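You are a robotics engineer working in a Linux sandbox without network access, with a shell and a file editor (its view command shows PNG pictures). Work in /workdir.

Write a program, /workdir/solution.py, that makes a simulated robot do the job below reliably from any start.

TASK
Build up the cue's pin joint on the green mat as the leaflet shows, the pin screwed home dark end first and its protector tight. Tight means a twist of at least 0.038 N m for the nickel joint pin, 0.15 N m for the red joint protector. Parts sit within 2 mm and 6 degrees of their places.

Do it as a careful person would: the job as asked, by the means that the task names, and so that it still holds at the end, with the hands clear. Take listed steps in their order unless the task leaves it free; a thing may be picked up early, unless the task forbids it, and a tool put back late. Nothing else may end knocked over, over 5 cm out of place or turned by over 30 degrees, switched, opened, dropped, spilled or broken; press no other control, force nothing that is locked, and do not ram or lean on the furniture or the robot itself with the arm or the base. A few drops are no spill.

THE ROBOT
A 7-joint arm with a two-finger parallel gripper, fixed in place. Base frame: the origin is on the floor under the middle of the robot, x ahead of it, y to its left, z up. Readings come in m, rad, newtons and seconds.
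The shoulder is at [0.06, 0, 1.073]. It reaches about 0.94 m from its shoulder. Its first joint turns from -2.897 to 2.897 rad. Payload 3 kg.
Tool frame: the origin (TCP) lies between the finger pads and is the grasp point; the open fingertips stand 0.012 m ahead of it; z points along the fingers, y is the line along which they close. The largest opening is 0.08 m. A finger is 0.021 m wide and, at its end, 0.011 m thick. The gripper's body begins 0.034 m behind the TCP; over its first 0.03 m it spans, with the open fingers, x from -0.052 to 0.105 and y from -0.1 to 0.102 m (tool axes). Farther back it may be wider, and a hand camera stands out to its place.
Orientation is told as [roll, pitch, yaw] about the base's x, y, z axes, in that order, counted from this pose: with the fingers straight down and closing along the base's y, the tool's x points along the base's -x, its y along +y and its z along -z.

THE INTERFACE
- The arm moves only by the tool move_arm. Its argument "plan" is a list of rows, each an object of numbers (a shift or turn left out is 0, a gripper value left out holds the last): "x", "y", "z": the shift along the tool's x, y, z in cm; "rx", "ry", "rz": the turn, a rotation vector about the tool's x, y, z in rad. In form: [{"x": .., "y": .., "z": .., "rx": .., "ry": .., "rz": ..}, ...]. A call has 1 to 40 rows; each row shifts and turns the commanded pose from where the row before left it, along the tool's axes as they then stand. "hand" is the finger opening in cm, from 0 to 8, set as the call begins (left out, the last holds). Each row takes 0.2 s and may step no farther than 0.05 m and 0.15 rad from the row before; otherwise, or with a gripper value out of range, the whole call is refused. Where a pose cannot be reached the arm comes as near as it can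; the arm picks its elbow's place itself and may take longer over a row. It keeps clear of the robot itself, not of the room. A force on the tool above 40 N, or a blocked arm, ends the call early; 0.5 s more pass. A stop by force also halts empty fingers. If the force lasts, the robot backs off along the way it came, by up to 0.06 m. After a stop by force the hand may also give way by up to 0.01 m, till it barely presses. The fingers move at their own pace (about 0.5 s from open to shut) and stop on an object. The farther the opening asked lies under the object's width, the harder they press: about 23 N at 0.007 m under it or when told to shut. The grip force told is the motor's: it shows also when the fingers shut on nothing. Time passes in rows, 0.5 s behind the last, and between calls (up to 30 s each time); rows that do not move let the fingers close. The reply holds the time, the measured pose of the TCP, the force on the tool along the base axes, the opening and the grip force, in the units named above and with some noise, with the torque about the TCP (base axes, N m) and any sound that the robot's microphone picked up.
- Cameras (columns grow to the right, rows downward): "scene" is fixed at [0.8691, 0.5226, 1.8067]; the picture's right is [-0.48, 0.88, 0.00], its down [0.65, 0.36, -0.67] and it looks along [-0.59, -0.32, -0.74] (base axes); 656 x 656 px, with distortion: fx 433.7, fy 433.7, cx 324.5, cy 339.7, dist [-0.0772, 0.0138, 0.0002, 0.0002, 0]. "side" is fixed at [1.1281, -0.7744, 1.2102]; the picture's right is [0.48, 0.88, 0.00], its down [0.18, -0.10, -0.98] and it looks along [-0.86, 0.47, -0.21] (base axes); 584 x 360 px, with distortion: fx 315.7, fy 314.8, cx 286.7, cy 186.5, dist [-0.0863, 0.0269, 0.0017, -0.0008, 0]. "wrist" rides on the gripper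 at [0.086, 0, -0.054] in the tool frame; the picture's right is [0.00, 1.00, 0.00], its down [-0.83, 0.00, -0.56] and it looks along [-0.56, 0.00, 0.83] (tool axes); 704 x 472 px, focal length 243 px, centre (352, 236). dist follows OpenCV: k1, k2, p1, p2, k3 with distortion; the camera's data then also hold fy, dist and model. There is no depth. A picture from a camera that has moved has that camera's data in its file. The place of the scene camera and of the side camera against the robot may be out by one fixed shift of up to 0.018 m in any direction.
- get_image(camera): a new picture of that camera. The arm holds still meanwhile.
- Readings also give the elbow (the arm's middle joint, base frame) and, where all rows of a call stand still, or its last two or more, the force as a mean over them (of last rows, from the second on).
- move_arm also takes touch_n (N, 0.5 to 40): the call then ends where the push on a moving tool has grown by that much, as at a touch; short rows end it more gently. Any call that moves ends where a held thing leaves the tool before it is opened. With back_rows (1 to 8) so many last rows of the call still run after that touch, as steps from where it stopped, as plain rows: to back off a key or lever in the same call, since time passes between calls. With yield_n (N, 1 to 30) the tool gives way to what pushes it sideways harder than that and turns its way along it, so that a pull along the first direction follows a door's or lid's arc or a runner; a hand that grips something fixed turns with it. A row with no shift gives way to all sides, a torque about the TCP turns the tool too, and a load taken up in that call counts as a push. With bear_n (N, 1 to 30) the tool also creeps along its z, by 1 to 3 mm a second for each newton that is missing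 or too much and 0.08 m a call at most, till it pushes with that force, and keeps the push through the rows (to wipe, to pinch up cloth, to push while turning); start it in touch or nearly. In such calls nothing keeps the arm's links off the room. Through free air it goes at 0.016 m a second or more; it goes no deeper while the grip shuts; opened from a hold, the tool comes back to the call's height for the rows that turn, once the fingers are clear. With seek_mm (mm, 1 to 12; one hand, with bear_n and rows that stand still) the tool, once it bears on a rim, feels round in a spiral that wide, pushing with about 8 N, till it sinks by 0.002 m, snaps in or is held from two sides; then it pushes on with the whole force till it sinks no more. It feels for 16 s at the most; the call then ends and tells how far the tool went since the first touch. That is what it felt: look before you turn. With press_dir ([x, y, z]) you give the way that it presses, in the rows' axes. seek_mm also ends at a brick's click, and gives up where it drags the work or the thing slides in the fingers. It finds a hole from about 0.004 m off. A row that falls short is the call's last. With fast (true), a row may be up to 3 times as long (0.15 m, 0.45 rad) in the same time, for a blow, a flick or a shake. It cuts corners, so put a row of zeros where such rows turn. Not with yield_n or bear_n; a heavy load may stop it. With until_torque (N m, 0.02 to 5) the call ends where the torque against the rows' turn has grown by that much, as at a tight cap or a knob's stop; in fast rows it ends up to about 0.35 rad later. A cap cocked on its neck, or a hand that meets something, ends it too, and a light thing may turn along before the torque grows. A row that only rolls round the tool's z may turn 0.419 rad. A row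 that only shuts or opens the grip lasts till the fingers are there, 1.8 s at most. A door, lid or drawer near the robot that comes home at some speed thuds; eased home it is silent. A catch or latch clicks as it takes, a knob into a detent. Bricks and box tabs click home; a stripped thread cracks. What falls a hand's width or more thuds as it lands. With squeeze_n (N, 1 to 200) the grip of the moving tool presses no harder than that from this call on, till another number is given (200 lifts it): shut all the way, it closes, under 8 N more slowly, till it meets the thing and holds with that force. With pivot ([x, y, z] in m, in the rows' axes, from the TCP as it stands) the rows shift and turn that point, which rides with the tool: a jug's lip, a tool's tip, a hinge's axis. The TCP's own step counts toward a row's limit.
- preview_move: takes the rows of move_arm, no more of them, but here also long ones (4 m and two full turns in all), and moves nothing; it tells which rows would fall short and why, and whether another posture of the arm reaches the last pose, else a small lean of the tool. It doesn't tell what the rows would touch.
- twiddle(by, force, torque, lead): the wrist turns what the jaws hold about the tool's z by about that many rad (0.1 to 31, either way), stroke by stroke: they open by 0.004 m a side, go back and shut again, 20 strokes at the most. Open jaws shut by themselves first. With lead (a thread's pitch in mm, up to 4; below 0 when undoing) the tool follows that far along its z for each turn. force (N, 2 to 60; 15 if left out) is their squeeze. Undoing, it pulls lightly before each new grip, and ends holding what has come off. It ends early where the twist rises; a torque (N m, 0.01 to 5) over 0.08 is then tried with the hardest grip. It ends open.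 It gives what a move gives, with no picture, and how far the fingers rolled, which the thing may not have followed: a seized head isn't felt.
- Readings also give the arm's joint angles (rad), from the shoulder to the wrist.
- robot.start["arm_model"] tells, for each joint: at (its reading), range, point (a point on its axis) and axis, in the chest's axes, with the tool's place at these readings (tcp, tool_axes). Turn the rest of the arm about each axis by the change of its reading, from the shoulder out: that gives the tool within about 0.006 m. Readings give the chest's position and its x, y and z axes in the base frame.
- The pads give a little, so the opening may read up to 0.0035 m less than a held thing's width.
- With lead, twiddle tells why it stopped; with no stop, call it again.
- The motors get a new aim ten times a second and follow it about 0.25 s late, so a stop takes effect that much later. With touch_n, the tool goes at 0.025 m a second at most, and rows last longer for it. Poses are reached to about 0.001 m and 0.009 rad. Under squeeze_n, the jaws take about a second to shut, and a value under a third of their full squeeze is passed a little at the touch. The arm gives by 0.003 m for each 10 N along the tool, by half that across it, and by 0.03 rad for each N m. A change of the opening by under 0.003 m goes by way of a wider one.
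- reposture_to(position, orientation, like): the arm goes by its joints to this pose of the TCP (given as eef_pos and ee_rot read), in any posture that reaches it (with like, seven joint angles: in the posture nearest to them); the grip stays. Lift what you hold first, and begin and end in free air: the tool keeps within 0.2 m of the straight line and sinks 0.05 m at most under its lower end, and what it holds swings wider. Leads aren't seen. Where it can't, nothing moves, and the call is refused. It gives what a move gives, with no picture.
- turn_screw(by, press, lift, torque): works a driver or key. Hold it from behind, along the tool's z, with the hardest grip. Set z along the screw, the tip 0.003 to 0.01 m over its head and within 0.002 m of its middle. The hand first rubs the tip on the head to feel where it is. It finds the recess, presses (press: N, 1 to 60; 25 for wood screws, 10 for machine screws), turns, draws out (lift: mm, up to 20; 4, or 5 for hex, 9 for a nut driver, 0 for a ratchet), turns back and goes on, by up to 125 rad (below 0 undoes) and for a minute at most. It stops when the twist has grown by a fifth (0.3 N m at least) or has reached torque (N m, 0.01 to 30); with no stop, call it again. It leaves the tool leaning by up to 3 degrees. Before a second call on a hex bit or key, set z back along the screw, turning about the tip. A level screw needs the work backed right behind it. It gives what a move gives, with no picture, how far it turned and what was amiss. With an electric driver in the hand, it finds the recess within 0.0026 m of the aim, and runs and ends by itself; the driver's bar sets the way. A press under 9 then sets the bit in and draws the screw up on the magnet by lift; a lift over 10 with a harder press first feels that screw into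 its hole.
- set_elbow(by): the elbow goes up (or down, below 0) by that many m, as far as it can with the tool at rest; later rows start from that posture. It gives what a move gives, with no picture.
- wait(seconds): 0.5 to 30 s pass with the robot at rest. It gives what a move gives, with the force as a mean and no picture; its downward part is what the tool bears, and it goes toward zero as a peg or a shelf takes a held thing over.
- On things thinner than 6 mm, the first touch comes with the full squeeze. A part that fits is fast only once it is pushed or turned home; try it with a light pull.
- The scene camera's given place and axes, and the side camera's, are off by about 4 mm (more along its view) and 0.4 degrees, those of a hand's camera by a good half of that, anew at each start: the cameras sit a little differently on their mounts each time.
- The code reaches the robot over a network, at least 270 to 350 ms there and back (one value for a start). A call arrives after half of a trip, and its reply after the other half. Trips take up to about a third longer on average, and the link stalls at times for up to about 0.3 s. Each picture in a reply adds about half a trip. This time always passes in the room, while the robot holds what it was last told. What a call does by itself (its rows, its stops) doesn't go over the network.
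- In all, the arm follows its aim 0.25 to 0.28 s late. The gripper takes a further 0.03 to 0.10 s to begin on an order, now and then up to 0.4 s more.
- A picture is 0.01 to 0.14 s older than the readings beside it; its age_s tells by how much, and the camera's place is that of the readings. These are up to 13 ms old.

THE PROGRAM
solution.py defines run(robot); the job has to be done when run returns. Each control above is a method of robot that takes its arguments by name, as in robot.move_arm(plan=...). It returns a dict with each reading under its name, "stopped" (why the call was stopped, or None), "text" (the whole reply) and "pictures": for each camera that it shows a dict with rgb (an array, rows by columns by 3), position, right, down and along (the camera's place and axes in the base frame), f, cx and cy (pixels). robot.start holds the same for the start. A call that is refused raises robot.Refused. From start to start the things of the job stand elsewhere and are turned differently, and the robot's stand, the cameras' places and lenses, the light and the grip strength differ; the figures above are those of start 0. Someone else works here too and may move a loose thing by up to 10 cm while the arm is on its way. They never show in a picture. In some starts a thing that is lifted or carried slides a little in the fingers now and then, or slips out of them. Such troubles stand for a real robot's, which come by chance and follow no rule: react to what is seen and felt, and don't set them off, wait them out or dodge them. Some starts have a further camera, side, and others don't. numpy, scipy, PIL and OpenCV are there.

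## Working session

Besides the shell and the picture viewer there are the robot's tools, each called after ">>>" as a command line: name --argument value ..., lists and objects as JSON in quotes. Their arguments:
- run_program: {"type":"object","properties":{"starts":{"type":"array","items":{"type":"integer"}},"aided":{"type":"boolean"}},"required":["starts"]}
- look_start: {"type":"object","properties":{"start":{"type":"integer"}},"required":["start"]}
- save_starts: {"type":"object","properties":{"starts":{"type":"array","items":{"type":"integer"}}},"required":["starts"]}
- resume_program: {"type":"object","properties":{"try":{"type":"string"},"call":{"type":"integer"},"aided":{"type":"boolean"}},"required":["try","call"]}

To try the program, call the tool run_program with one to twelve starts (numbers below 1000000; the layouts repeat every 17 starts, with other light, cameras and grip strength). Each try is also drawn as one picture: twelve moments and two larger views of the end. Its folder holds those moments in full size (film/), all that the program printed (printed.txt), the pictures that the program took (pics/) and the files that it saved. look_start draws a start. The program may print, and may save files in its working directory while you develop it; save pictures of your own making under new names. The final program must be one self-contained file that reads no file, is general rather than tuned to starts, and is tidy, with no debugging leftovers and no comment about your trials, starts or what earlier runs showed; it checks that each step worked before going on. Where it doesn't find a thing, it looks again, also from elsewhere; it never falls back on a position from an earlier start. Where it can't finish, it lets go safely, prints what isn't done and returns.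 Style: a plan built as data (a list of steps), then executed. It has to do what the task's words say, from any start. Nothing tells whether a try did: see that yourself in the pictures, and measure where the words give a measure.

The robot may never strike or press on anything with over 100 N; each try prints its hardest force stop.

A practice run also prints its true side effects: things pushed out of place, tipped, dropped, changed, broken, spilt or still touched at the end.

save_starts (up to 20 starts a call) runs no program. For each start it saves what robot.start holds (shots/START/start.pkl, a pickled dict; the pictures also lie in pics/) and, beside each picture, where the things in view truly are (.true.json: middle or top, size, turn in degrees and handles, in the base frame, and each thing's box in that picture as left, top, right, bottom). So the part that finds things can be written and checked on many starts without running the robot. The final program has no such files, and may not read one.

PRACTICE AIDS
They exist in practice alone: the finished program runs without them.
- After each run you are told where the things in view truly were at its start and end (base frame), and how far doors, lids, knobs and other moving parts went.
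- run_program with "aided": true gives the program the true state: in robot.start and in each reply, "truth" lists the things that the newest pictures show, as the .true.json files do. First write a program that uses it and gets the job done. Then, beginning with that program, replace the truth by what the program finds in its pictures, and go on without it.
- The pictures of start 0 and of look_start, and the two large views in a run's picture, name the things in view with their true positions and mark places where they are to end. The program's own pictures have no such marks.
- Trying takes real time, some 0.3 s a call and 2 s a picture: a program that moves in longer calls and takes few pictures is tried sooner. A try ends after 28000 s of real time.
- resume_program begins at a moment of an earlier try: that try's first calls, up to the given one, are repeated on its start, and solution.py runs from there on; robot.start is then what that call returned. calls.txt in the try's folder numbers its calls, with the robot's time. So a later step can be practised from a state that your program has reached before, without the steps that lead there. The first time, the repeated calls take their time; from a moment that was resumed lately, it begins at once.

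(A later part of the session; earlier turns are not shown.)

>>> run_program --starts '[238,242,252,301,302,303,304,305,307]'

```text
start 238: the program ran to its end; ended at 1143 s after 324 calls; force stops 0; side effects: none; picture: runs/043_start238/film.png
truly, at the start (base frame, m): purple stitch ring middle [0.395, 0.512, 0.743], turned 178.0 degrees; cream joint collar middle [0.259, 0.496, 0.753], turned 34.0 degrees; nickel joint pin middle [0.371, 0.453, 0.788], turned 0.0 degrees; red joint protector middle [0.391, 0.389, 0.751], turned -180.0 degrees; joint parts board middle [0.29, 0.453, 0.755], turned 0.0 degrees; screw-in bumper middle [0.61, 0.583, 0.875], turned 0.0 degrees; cream butt cap middle [0.61, 0.583, 0.872], turned 0.0 degrees; red trim ring middle [0.61, 0.583, 0.858], turned 0.0 degrees; black stitch ring middle [0.61, 0.583, 0.853], turned 0.0 degrees; cracked sleeve middle [0.61, 0.583, 0.818], turned 0.0 degrees
truly, at the end (base frame, m): black joint ring middle [0.29, 0.603, 0.794], turned -98.0 degrees; purple stitch ring middle [0.29, 0.603, 0.799], turned 178.0 degrees; brass joint ring middle [0.29, 0.603, 0.804], turned 133.0 degrees; cream joint collar middle [0.29, 0.603, 0.814], turned 45.0 degrees; red joint protector middle [0.29, 0.603, 0.847], turned -132.0 degrees; joint parts board middle [0.29, 0.453, 0.755], turned 0.0 degrees; screw-in bumper middle [0.61, 0.583, 0.875], turned 0.0 degrees; cream butt cap middle [0.61, 0.583, 0.872], turned 0.0 degrees; blue chalk box middle [0.04, 0.478, 0.751], turned 8.0 degrees; cracked sleeve middle [0.61, 0.583, 0.818], turned 0.0 degrees; green tip tin middle [0.04, 0.573, 0.748], turned -6.0 degrees; pin joint leaflet middle [0.247, 0.857, 0.873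], turned 7.0 degrees; white mailer right inner wall middle [-0.062, 0.5, 0.741], turned to 0.0 degrees (shut 90.0, open 0.0)
truly, parts that move: white mailer right inner wall turns from 90 (shut) to 0 (open) degrees: 0 at the start, 0 to 0 on the way, 0 at the end; white mailer right wall top turns from 90 (shut) to 0 (open) degrees: 0 at the start, 0 to 0 on the way, 0 at the end; white mailer right outer wall turns from 90 (shut) to 0 (open) degrees: -0 at the start, -0 to -0 on the way, -0 at the end; white mailer right front ear turns from 90 (shut) to 0 (open) degrees: -0 at the start, -0 to -0 on the way, -0 at the end; white mailer right back ear turns from 90 (shut) to 0 (open) degrees: 0 at the start, 0 to 0 on the way, 0 at the end; white mailer right lid wing turns from 90 (shut) to 0 (open) degrees: 0 at the start, 0 to 0 on the way, 0 at the end; white mailer front wall turns from 90 (shut) to 0 (open) degrees: 0 at the start, 0 to 0 on the way, 0 at the end; white mailer back wall turns from 90 (shut) to 0 (open) degrees: -0 at the start, -0 to -0 on the way, -0 at the end
put on the black joint ring: the black joint ring is no longer where it was
tighten the pin: the nickel joint pin does not take the twist
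The pin joint is built.

start 242: the program ran to its end; ended at 1061 s after 306 calls; force stops 0; side effects: none; picture: runs/043_start242/film.png
truly, at the start (base frame, m): cream joint collar middle [0.288, 0.564, 0.751], turned 2.0 degrees; nickel joint pin middle [0.329, 0.508, 0.788], turned -1.0 degrees; red joint protector middle [0.341, 0.393, 0.764], turned 137.0 degrees; screw-in bumper middle [0.51, 0.583, 0.875], turned 0.0 degrees; cream butt cap middle [0.51, 0.583, 0.872], turned 0.0 degrees; red trim ring middle [0.51, 0.583, 0.858], turned 0.0 degrees; black stitch ring middle [0.51, 0.583, 0.853], turned 0.0 degrees; cracked sleeve middle [0.51, 0.583, 0.818], turned 0.0 degrees; sleeve middle [0.615, 0.458, 0.772], turned 0.0 degrees; joint parts board middle [0.248, 0.51, 0.755], turned -1.0 degrees; scrap tray middle [0.65, 0.613, 0.754], turned 0.0 degrees
truly, at the end (base frame, m): black joint ring middle [0.19, 0.603, 0.794], turned -120.0 degrees; purple stitch ring middle [0.19, 0.603, 0.799], turned 136.0 degrees; brass joint ring middle [0.19, 0.603, 0.804], turned -136.0 degrees; cream joint collar middle [0.19, 0.603, 0.814], turned 61.0 degrees; red joint protector middle [0.19, 0.603, 0.847], turned 152.0 degrees; joint parts board middle [0.249, 0.512, 0.755], turned -2.0 degrees; blue chalk box middle [-0.06, 0.478, 0.751], turned 8.0 degrees; cracked sleeve middle [0.51, 0.583, 0.818], turned 0.0 degrees; pin joint leaflet middle [0.12, 0.811, 0.873], turned 4.0 degrees; green tip tin middle [-0.06, 0.573, 0.748], turned -6.0 degrees; white mailer right inner wall middle [-0.162, 0.5, 0.741], turned to 0.0 degrees (shut 90.0, open 0.0)
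truly, parts that move: white mailer right inner wall turns from 90 (shut) to 0 (open) degrees: 0 at the start, 0 to 0 on the way, 0 at the end; white mailer right outer wall turns from 90 (shut) to 0 (open) degrees: -0 at the start, -0 to -0 on the way, -0 at the end; white mailer right front ear turns from 90 (shut) to 0 (open) degrees: -0 at the start, -0 to -0 on the way, -0 at the end; white mailer right back ear turns from 90 (shut) to 0 (open) degrees: 0 at the start, 0 to 0 on the way, 0 at the end; white mailer right lid wing turns from 90 (shut) to 0 (open) degrees: 0 at the start, 0 to 0 on the way, 0 at the end; white mailer right wall top turns from 90 (shut) to 0 (open) degrees: 0 at the start, 0 to 0 on the way, 0 at the end; white mailer front wall turns from 90 (shut) to 0 (open) degrees: 0 at the start, 0 to 0 on the way, 0 at the end; white mailer back wall turns from 90 (shut) to 0 (open) degrees: -0 at the start, -0 to -0 on the way, -0 at the end
The pin joint is built.

start 252: the program ran to its end; ended at 1037 s after 310 calls; force stops 0; side effects: none; picture: runs/043_start252/film.png
truly, at the start (base frame, m): black joint ring middle [0.038, 0.437, 0.742], turned -81.0 degrees; purple stitch ring middle [0.32, 0.419, 0.743], turned 85.0 degrees; brass joint ring middle [0.241, 0.467, 0.749], turned -141.0 degrees; cream joint collar middle [0.022, 0.417, 0.748], turned -68.0 degrees; nickel joint pin middle [0.271, 0.503, 0.788], turned 0.0 degrees; red joint protector middle [0.359, 0.581, 0.764], turned 168.0 degrees; blue chalk box middle [-0.06, 0.528, 0.751], turned 8.0 degrees; joint parts board middle [0.19, 0.503, 0.755], turned 0.0 degrees; green tip tin middle [-0.06, 0.623, 0.748], turned -6.0 degrees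; white mailer right inner wall middle [-0.162, 0.55, 0.741], turned to 0.0 degrees (shut 90.0, open 0.0)
truly, at the end (base frame, m): black joint ring middle [0.19, 0.653, 0.794], turned -44.0 degrees; purple stitch ring middle [0.19, 0.653, 0.799], turned 103.0 degrees; brass joint ring middle [0.19, 0.653, 0.804], turned -135.0 degrees; cream joint collar middle [0.19, 0.653, 0.814], turned -105.0 degrees; red joint protector middle [0.19, 0.653, 0.847], turned -79.0 degrees; joint parts board middle [0.191, 0.503, 0.755], turned 0.0 degrees; blue chalk box middle [-0.06, 0.528, 0.751], turned 8.0 degrees; cracked sleeve middle [0.51, 0.633, 0.818], turned 0.0 degrees; green tip tin middle [-0.06, 0.623, 0.748], turned -6.0 degrees; pin joint leaflet middle [0.135, 0.904, 0.873], turned 5.0 degrees; white mailer right inner wall middle [-0.162, 0.55, 0.741], turned to 0.0 degrees (shut 90.0, open 0.0)
truly, parts that move: white mailer right inner wall turns from 90 (shut) to 0 (open) degrees: 0 at the start, 0 to 0 on the way, 0 at the end; white mailer right wall top turns from 90 (shut) to 0 (open) degrees: 0 at the start, 0 to 0 on the way, 0 at the end; white mailer right outer wall turns from 90 (shut) to 0 (open) degrees: -0 at the start, -0 to -0 on the way, -0 at the end; white mailer right front ear turns from 90 (shut) to 0 (open) degrees: -0 at the start, -0 to -0 on the way, -0 at the end; white mailer right back ear turns from 90 (shut) to 0 (open) degrees: 0 at the start, 0 to 0 on the way, 0 at the end; white mailer right lid wing turns from 90 (shut) to 0 (open) degrees: 0 at the start, 0 to 0 on the way, 0 at the end; white mailer front wall turns from 90 (shut) to 0 (open) degrees: 0 at the start, 0 to 0 on the way, 0 at the end; white mailer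 back wall turns from 90 (shut) to 0 (open) degrees: -0 at the start, -0 to -0 on the way, -0 at the end
put on the protector: the red joint protector is no longer where it was
The pin joint is built.

start 301: the program ran to its end; ended at 990 s after 290 calls; force stops 0; side effects: none; picture: runs/043_start301/film.png
truly, at the start (base frame, m): black joint ring middle [0.468, 0.431, 0.742], turned 111.0 degrees; purple stitch ring middle [0.212, 0.429, 0.743], turned 2.0 degrees; brass joint ring middle [0.42, 0.572, 0.742], turned 102.0 degrees; cream joint collar middle [0.34, 0.48, 0.758], turned 105.0 degrees; nickel joint pin middle [0.464, 0.508, 0.788], turned -1.0 degrees; red joint protector middle [0.518, 0.624, 0.764], turned -21.0 degrees; blue chalk box middle [0.14, 0.528, 0.751], turned 8.0 degrees; white mailer right inner wall middle [0.038, 0.55, 0.741], turned to 0.0 degrees (shut 90.0, open 0.0); white mailer right wall top middle [0.005, 0.55, 0.741], turned to 0.0 degrees (shut 90.0, open 0.0); white mailer right outer wall middle [-0.028, 0.55, 0.741], turned to -0.0 degrees (shut 90.0, open 0.0); green tip tin middle [0.14, 0.623, 0.748], turned -6.0 degrees; white mailer right front ear middle [-0.038, 0.467, 0.741], turned to -0.0 degrees (shut 90.0, open 0.0); white mailer right back ear middle [-0.038, 0.633, 0.741], turned to 0.0 degrees (shut 90.0, open 0.0); white mailer middle [-0.145, 0.55, 0.741], turned 0.0 degrees; white mailer front wall middle [-0.145, 0.466, 0.741], turned to 0.0 degrees (shut 90.0, open 0.0); white mailer right lid wing middle [-0.044, 0.719, 0.741], turned to 0.0 degrees (shut 90.0, open 0.0)
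truly, at the end (base frame, m): purple stitch ring middle [0.39, 0.653, 0.799], turned 39.0 degrees; brass joint ring middle [0.39, 0.653, 0.804], turned 88.0 degrees; cream joint collar middle [0.39, 0.653, 0.814], turned 97.0 degrees; red joint protector middle [0.39, 0.653, 0.847], turned -13.0 degrees; joint parts board middle [0.382, 0.509, 0.755], turned -1.0 degrees; cream butt cap middle [0.71, 0.633, 0.872], turned 0.0 degrees; blue chalk box middle [0.14, 0.528, 0.751], turned 8.0 degrees; green tip tin middle [0.14, 0.623, 0.748], turned -6.0 degrees; cracked sleeve middle [0.71, 0.633, 0.818], turned 0.0 degrees; pin joint leaflet middle [0.321, 0.889, 0.873], turned -18.0 degrees; white mailer right inner wall middle [0.038, 0.55, 0.741], turned to 0.0 degrees (shut 90.0, open 0.0)
truly, parts that move: white mailer right inner wall turns from 90 (shut) to 0 (open) degrees: 0 at the start, 0 to 0 on the way, 0 at the end; white mailer right wall top turns from 90 (shut) to 0 (open) degrees: 0 at the start, 0 to 0 on the way, 0 at the end; white mailer right outer wall turns from 90 (shut) to 0 (open) degrees: -0 at the start, -0 to -0 on the way, -0 at the end; white mailer right front ear turns from 90 (shut) to 0 (open) degrees: -0 at the start, -0 to -0 on the way, -0 at the end; white mailer right back ear turns from 90 (shut) to 0 (open) degrees: 0 at the start, 0 to 0 on the way, 0 at the end; white mailer front wall turns from 90 (shut) to 0 (open) degrees: 0 at the start, 0 to 0 on the way, 0 at the end; white mailer right lid wing turns from 90 (shut) to 0 (open) degrees: 0 at the start, 0 to 0 on the way, 0 at the end; white mailer back wall turns from 90 (shut) to 0 (open) degrees: -0 at the start, -0 to -0 on the way, -0 at the end
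put on the black joint ring: the black joint ring is no longer where it was
The pin joint is built.

start 302: the program ran to its end; ended at 1040 s after 294 calls; force stops 0; side effects: none; picture: runs/043_start302/film.png
truly, at the start (base frame, m): black joint ring middle [0.376, 0.378, 0.742], turned 96.0 degrees; cream joint collar middle [0.426, 0.377, 0.748], turned 132.0 degrees; nickel joint pin middle [0.371, 0.453, 0.788], turned 0.0 degrees; red joint protector middle [0.283, 0.521, 0.764], turned -42.0 degrees; screw-in bumper middle [0.61, 0.583, 0.875], turned 0.0 degrees; cream butt cap middle [0.61, 0.583, 0.872], turned 0.0 degrees; red trim ring middle [0.61, 0.583, 0.858], turned 0.0 degrees; black stitch ring middle [0.61, 0.583, 0.853], turned 0.0 degrees; joint parts board middle [0.29, 0.453, 0.755], turned 0.0 degrees; cracked sleeve middle [0.61, 0.583, 0.818], turned 0.0 degrees; sleeve middle [0.715, 0.458, 0.772], turned 0.0 degrees
truly, at the end (base frame, m): black joint ring middle [0.29, 0.603, 0.794], turned 60.0 degrees; purple stitch ring middle [0.29, 0.603, 0.799], turned 37.0 degrees; brass joint ring middle [0.29, 0.603, 0.804], turned 5.0 degrees; cream joint collar middle [0.29, 0.603, 0.814], turned 139.0 degrees; nickel joint pin middle [0.29, 0.603, 0.822], turned 15.0 degrees; red joint protector middle [0.29, 0.603, 0.847], turned -35.0 degrees; joint parts board middle [0.289, 0.453, 0.755], turned 0.0 degrees; screw-in bumper middle [0.61, 0.583, 0.875], turned 0.0 degrees; cream butt cap middle [0.61, 0.583, 0.872], turned 0.0 degrees; blue chalk box middle [0.04, 0.478, 0.751], turned 8.0 degrees; cracked sleeve middle [0.61, 0.583, 0.818], turned 0.0 degrees; green tip tin middle [0.04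, 0.573, 0.748], turned -6.0 degrees; pin joint leaflet middle [0.217, 0.858, 0.873], turned 16.0 degrees; white mailer right inner wall middle [-0.062, 0.5, 0.741], turned to 0.0 degrees (shut 90.0, open 0.0)
truly, parts that move: white mailer right inner wall turns from 90 (shut) to 0 (open) degrees: 0 at the start, 0 to 0 on the way, 0 at the end; white mailer right wall top turns from 90 (shut) to 0 (open) degrees: 0 at the start, 0 to 0 on the way, 0 at the end; white mailer right outer wall turns from 90 (shut) to 0 (open) degrees: -0 at the start, -0 to -0 on the way, -0 at the end; white mailer right front ear turns from 90 (shut) to 0 (open) degrees: -0 at the start, -0 to -0 on the way, -0 at the end; white mailer right back ear turns from 90 (shut) to 0 (open) degrees: 0 at the start, 0 to 0 on the way, 0 at the end; white mailer right lid wing turns from 90 (shut) to 0 (open) degrees: 0 at the start, 0 to 0 on the way, 0 at the end; white mailer front wall turns from 90 (shut) to 0 (open) degrees: 0 at the start, 0 to 0 on the way, 0 at the end; white mailer back wall turns from 90 (shut) to 0 (open) degrees: -0 at the start, -0 to -0 on the way, -0 at the end
put on the purple stitch ring: the purple stitch ring is no longer where it was
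The pin joint is built.

start 303: the program ran to its end; ended at 1120 s after 347 calls; force stops 0; side effects: none; picture: runs/043_start303/film.png
truly, at the start (base frame, m): black joint ring middle [0.038, 0.437, 0.742], turned -81.0 degrees; purple stitch ring middle [0.32, 0.419, 0.743], turned 85.0 degrees; brass joint ring middle [0.241, 0.467, 0.749], turned -141.0 degrees; cream joint collar middle [0.022, 0.417, 0.748], turned -68.0 degrees; nickel joint pin middle [0.271, 0.503, 0.788], turned 0.0 degrees; red joint protector middle [0.359, 0.581, 0.764], turned 168.0 degrees; joint parts board middle [0.19, 0.503, 0.755], turned 0.0 degrees; blue chalk box middle [-0.06, 0.528, 0.751], turned 8.0 degrees
truly, at the end (base frame, m): purple stitch ring middle [0.19, 0.653, 0.799], turned 103.0 degrees; brass joint ring middle [0.19, 0.653, 0.804], turned -88.0 degrees; cream joint collar middle [0.19, 0.653, 0.814], turned -105.0 degrees; red joint protector middle [0.19, 0.653, 0.847], turned 175.0 degrees; joint parts board middle [0.19, 0.503, 0.755], turned 0.0 degrees; cream butt cap middle [0.51, 0.633, 0.872], turned 0.0 degrees; blue chalk box middle [-0.06, 0.528, 0.751], turned 8.0 degrees; cracked sleeve middle [0.51, 0.633, 0.818], turned 0.0 degrees; green tip tin middle [-0.06, 0.623, 0.748], turned -6.0 degrees; pin joint leaflet middle [0.135, 0.904, 0.873], turned 5.0 degrees; white mailer right inner wall middle [-0.162, 0.55, 0.741], turned to 0.0 degrees (shut 90.0, open 0.0)
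truly, parts that move: white mailer right inner wall turns from 90 (shut) to 0 (open) degrees: 0 at the start, 0 to 0 on the way, 0 at the end; white mailer right wall top turns from 90 (shut) to 0 (open) degrees: 0 at the start, 0 to 0 on the way, 0 at the end; white mailer right outer wall turns from 90 (shut) to 0 (open) degrees: -0 at the start, -0 to -0 on the way, -0 at the end; white mailer right front ear turns from 90 (shut) to 0 (open) degrees: -0 at the start, -0 to -0 on the way, -0 at the end; white mailer right back ear turns from 90 (shut) to 0 (open) degrees: 0 at the start, 0 to 0 on the way, 0 at the end; white mailer right lid wing turns from 90 (shut) to 0 (open) degrees: 0 at the start, 0 to 0 on the way, 0 at the end; white mailer front wall turns from 90 (shut) to 0 (open) degrees: 0 at the start, 0 to 0 on the way, 0 at the end; white mailer back wall turns from 90 (shut) to 0 (open) degrees: -0 at the start, -0 to -0 on the way, -0 at the end
put on the brass joint ring: the brass joint ring does not go on
The pin joint is built.

start 304: the program ran to its end; ended at 1200 s after 344 calls; force stops 0; side effects: none; picture: runs/043_start304/film.png
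truly, at the start (base frame, m): black joint ring middle [0.334, 0.483, 0.742], turned -36.0 degrees; cream joint collar middle [0.229, 0.604, 0.752], turned -41.0 degrees; nickel joint pin middle [0.413, 0.554, 0.788], turned -2.0 degrees; red joint protector middle [0.229, 0.727, 0.764], turned 84.0 degrees
truly, at the end (base frame, m): purple stitch ring middle [0.34, 0.703, 0.799], turned -157.0 degrees; brass joint ring middle [0.34, 0.703, 0.804], turned 112.0 degrees; cream joint collar middle [0.34, 0.703, 0.814], turned -46.0 degrees; red joint protector middle [0.34, 0.703, 0.847], turned 73.0 degrees; joint parts board middle [0.333, 0.557, 0.755], turned -2.0 degrees; screw-in bumper middle [0.66, 0.683, 0.875], turned 0.0 degrees; cream butt cap middle [0.66, 0.683, 0.872], turned 0.0 degrees; blue chalk box middle [0.09, 0.578, 0.751], turned 8.0 degrees; cracked sleeve middle [0.66, 0.683, 0.818], turned 0.0 degrees; green tip tin middle [0.09, 0.673, 0.748], turned -6.0 degrees; pin joint leaflet middle [0.288, 0.975, 0.873], turned 5.0 degrees; white mailer right inner wall middle [-0.012, 0.6, 0.741], turned to 0.0 degrees (shut 90.0, open 0.0)
truly, parts that move: white mailer right inner wall turns from 90 (shut) to 0 (open) degrees: 0 at the start, 0 to 0 on the way, 0 at the end; white mailer right wall top turns from 90 (shut) to 0 (open) degrees: 0 at the start, 0 to 0 on the way, 0 at the end; white mailer right outer wall turns from 90 (shut) to 0 (open) degrees: -0 at the start, -0 to -0 on the way, -0 at the end; white mailer right back ear turns from 90 (shut) to 0 (open) degrees: 0 at the start, 0 to 0 on the way, 0 at the end; white mailer right front ear turns from 90 (shut) to 0 (open) degrees: -0 at the start, -0 to -0 on the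 way, -0 at the end; white mailer right lid wing turns from 90 (shut) to 0 (open) degrees: 0 at the start, 0 to 0 on the way, 0 at the end; white mailer front wall turns from 90 (shut) to 0 (open) degrees: 0 at the start, 0 to 0 on the way, 0 at the end; white mailer back wall turns from 90 (shut) to 0 (open) degrees: -0 at the start, -0 to -0 on the way, -0 at the end
put on the purple stitch ring: the purple stitch ring does not go on
The pin joint is built.

start 305: the program ran to its end; ended at 898 s after 262 calls; force stops 0; side effects: none; picture: runs/043_start305/film.png
truly, at the start (base frame, m): black joint ring middle [0.732, -0.019, 0.742], turned 119.0 degrees; purple stitch ring middle [0.62, 0.296, 0.743], turned -95.0 degrees; brass joint ring middle [0.517, 0.155, 0.742], turned -60.0 degrees; cream joint collar middle [0.808, 0.086, 0.748], turned -28.0 degrees; nickel joint pin middle [0.638, 0.095, 0.788], turned -45.0 degrees; red joint protector middle [0.644, 0.35, 0.764], turned 100.0 degrees; blue chalk box middle [0.472, 0.345, 0.751], turned -37.0 degrees; white mailer right inner wall middle [0.416, 0.433, 0.741], turned to 0.0 degrees (shut 90.0, open 0.0); white mailer right wall top middle [0.393, 0.456, 0.741], turned to 0.0 degrees (shut 90.0, open 0.0); white mailer right front ear middle [0.303, 0.428, 0.741], turned to -0.0 degrees (shut 90.0, open 0.0); green tip tin middle [0.539, 0.412, 0.748], turned -51.0 degrees; white mailer right outer wall middle [0.369, 0.479, 0.741], turned to -0.0 degrees (shut 90.0, open 0.0); white mailer right back ear middle [0.42, 0.545, 0.741], turned to 0.0 degrees (shut 90.0, open 0.0); joint parts board middle [0.581, 0.152, 0.755], turned -45.0 degrees; white mailer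 front wall middle [0.227, 0.503, 0.741], turned to 0.0 degrees (shut 90.0, open 0.0); white mailer middle [0.286, 0.562, 0.741], turned -45.0 degrees
truly, at the end (base frame, m): black joint ring middle [0.738, 0.257, 0.794], turned -166.0 degrees; purple stitch ring middle [0.738, 0.257, 0.799], turned -94.0 degrees; brass joint ring middle [0.738, 0.257, 0.804], turned -60.0 degrees; cream joint collar middle [0.738, 0.257, 0.814], turned 9.0 degrees; red joint protector middle [0.737, 0.257, 0.847], turned 99.0 degrees; joint parts board middle [0.582, 0.151, 0.755], turned -45.0 degrees; screw-in bumper middle [0.95, 0.016, 0.875], turned -45.0 degrees; cream butt cap middle [0.95, 0.016, 0.872], turned -45.0 degrees; blue chalk box middle [0.472, 0.345, 0.751], turned -37.0 degrees; pin joint leaflet middle [0.823, 0.445, 0.873], turned -48.0 degrees; cracked sleeve middle [0.95, 0.016, 0.818], turned -45.0 degrees; green tip tin middle [0.539, 0.412, 0.748], turned -51.0 degrees; white mailer right inner wall middle [0.416, 0.433, 0.741], turned to 0.0 degrees (shut 90.0, open 0.0)
truly, parts that move: white mailer right inner wall turns from 90 (shut) to 0 (open) degrees: 0 at the start, 0 to 0 on the way, 0 at the end; white mailer right wall top turns from 90 (shut) to 0 (open) degrees: 0 at the start, 0 to 0 on the way, 0 at the end; white mailer right front ear turns from 90 (shut) to 0 (open) degrees: -0 at the start, -0 to -0 on the way, -0 at the end; white mailer right outer wall turns from 90 (shut) to 0 (open) degrees: -0 at the start, -0 to -0 on the way, -0 at the end; white mailer right back ear turns from 90 (shut) to 0 (open) degrees: 0 at the start, 0 to 0 on the way, 0 at the end; white mailer front wall turns from 90 (shut) to 0 (open)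 degrees: 0 at the start, 0 to 0 on the way, 0 at the end; white mailer right lid wing turns from 90 (shut) to 0 (open) degrees: 0 at the start, 0 to 0 on the way, 0 at the end; white mailer back wall turns from 90 (shut) to 0 (open) degrees: -0 at the start, -0 to -0 on the way, -0 at the end
The pin joint is built.

start 307: the program ran to its end; ended at 1317 s after 389 calls; force stops 0; side effects: none; picture: runs/043_start307/film.png
truly, at the start (base frame, m): black joint ring middle [0.566, 0.458, 0.742], turned 154.0 degrees; purple stitch ring middle [0.283, 0.503, 0.743], turned 176.0 degrees; brass joint ring middle [0.509, 0.461, 0.747], turned -161.0 degrees; cream joint collar middle [0.542, 0.393, 0.758], turned 104.0 degrees; nickel joint pin middle [0.502, 0.42, 0.788], turned -6.0 degrees; red joint protector middle [0.218, 0.466, 0.764], turned 60.0 degrees
truly, at the end (base frame, m): black joint ring middle [0.39, 0.603, 0.794], turned 161.0 degrees; purple stitch ring middle [0.39, 0.603, 0.799], turned -178.0 degrees; brass joint ring middle [0.39, 0.603, 0.804], turned 175.0 degrees; cream joint collar middle [0.39, 0.603, 0.814], turned 73.0 degrees; nickel joint pin middle [0.39, 0.603, 0.822], turned 9.0 degrees; red joint protector middle [0.39, 0.603, 0.847], turned 154.0 degrees; joint parts board middle [0.422, 0.428, 0.755], turned -6.0 degrees; screw-in bumper middle [0.71, 0.583, 0.875], turned 0.0 degrees; cream butt cap middle [0.71, 0.583, 0.872], turned 0.0 degrees; cracked sleeve middle [0.71, 0.583, 0.818], turned 0.0 degrees; blue chalk box middle [0.14, 0.478, 0.751], turned 8.0 degrees; pin joint leaflet middle [0.34, 0.818, 0.873], turned -4.0 degrees; green tip tin middle [0.14, 0.573, 0.748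], turned -6.0 degrees; white mailer right inner wall middle [0.038, 0.5, 0.741], turned to 0.0 degrees (shut 90.0, open 0.0)
truly, parts that move: white mailer right inner wall turns from 90 (shut) to 0 (open) degrees: 0 at the start, 0 to 0 on the way, 0 at the end; white mailer right wall top turns from 90 (shut) to 0 (open) degrees: 0 at the start, 0 to 0 on the way, 0 at the end; white mailer right outer wall turns from 90 (shut) to 0 (open) degrees: -0 at the start, -0 to -0 on the way, -0 at the end; white mailer right front ear turns from 90 (shut) to 0 (open) degrees: -0 at the start, -0 to -0 on the way, -0 at the end; white mailer right back ear turns from 90 (shut) to 0 (open) degrees: 0 at the start, 0 to 0 on the way, 0 at the end; white mailer right lid wing turns from 90 (shut) to 0 (open) degrees: 0 at the start, 0 to 0 on the way, 0 at the end; white mailer back wall turns from 90 (shut) to 0 (open) degrees: -0 at the start, -0 to -0 on the way, -0 at the end; white mailer front wall turns from 90 (shut) to 0 (open) degrees: 0 at the start, 0 to 0 on the way, 0 at the end
put on the brass joint ring: the brass joint ring is no longer where it was
put on the brass joint ring: a move was stopped (stopped in row 14: the held thing left the tool; the commanded pose is now the measured one)
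tighten the pin: the nickel joint pin does not take the twist
put on the protector: a move was stopped (stopped in row 9: the held thing left the tool; the commanded pose is now the measured one)
The pin joint is built.
```

```bash
cd /workdir; for s in 238 307; do grep "until_torque\|twiddle" runs/043_start$s/log.txt | sed -E 's/ p [-0-9. ]+ r [-0-9. ]+F [-0-9. ]+M/ M/' | cut -c1-150; done; python summ.py 043 303 304 | grep "not go on" | cut -c1-260
```

```text
    #200 twiddle by=15 force=15 torque=0.06 lead=2.54 t595 M 0.04 w 15.4 g 0 fingers rolled: 14.992 | strokes: 8
    #201 twiddle by=15 force=15 torque=0.06 lead=2.54 t667 M 0.02 w 15.3 g 0 fingers rolled: 10.978 | strokes: 10
    #202 twiddle by=15 force=15 torque=0.06 lead=2.54 t679 M 0.01 w 15.5 g 0 fingers rolled: 0.297 | strokes: 2 | stopped: the twist at the wrist rose
    #216 mv40 until_torque=0.06 t723 M 0.05 w 8.3 g 27 
    #217 mv40 until_torque=0.09 t732 M 0.05 w 8.4 g 27 
    #218 mv40 until_torque=0.09 t743 M 0.05 w 8.3 g 27 
    #234 mv40 until_torque=0.06 t776 M 0.06 w 8.6 g 27 stopped in row 3: the torque grew by the amount asked
    #235 mv40 until_torque=0.09 t785 M 0.05 w 8.5 g 27 
    #236 mv40 until_torque=0.09 t794 M 0.05 w 8.6 g 27 
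    #297 twiddle by=15 force=15 torque=0.21 lead=2.54 t1006 M 0.02 w 34.5 g 0 fingers rolled: 14.992 | strokes: 6
    #298 twiddle by=15 force=15 torque=0.21 lead=2.54 t1060 M -0.02 w 34.3 g 0 fingers rolled: 10.123 | strokes: 6 | stopped: the twist at the wrist r
    #312 mv40 until_torque=0.21 t1095 M 0.03 w 21.5 g 27 stopped in row 19: the torque grew by the amount asked
    #313 mv40 until_torque=0.315 t1108 M 0.22 w 21.2 g 26 
    #314 mv40 until_torque=0.315 t1121 M 0.36 w 21.2 g 27 
    #237 twiddle by=15 force=15 torque=0.06 lead=2.54 t739 M 0.03 w 15.7 g 0 fingers rolled: 14.992 | strokes: 10
    #238 twiddle by=15 force=15 torque=0.06 lead=2.54 t789 M 0.02 w 15.6 g 0 fingers rolled: 10.123 | strokes: 6 | stopped: the twist at the wrist ros
    #252 mv40 until_torque=0.06 t834 M 0.04 w 8.6 g 28 
    #253 mv40 until_torque=0.09 t842 M 0.03 w 8.6 g 28 
    #254 mv40 until_torque=0.09 t851 M -0.02 w 8.3 g 28 
    #270 mv40 until_torque=0.06 t885 M 0.04 w 8.7 g 28 stopped in row 4: the torque grew by the amount asked
    #271 mv40 until_torque=0.09 t895 M 0.02 w 8.6 g 28 
    #272 mv40 until_torque=0.09 t909 M 0.08 w 8.1 g 28 
    #362 twiddle by=15 force=15 torque=0.21 lead=2.54 t1185 M 0.03 w 34.4 g 0 fingers rolled: 14.992 | strokes: 6
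    #363 twiddle by=15 force=15 torque=0.21 lead=2.54 t1240 M 0.01 w 34.3 g 0 fingers rolled: 11.327 | strokes: 6 | stopped: the twist at the wrist ro
    #377 mv40 until_torque=0.21 t1273 M 0.05 w 21.3 g 28 stopped in row 16: the torque grew by the amount asked
    #378 mv40 until_torque=0.315 t1287 M 0.25 w 21.3 g 28 
    #379 mv40 until_torque=0.315 t1295 M 0.20 w 21.0 g 28 
  brass sc0.58 tilt45/ lean28 dn2.1 m(-2.6 0.4) m(1.5 0.0) m(-2.6 0.2) m(-2.3 0.2) m(3.9 -0.0) !!the brass joint ring does not go on SETDOWN dn-0.2
  purpl sc0.64 tilt33/ lean-27 dn0.6 m(-4.2 0.1) m(0.7 -0.1) m(-0.9 -0.0) m(-3.3 -0.0) m(2.8 -0.0) !!the purple stitch ring does not go on SETDOWN
```

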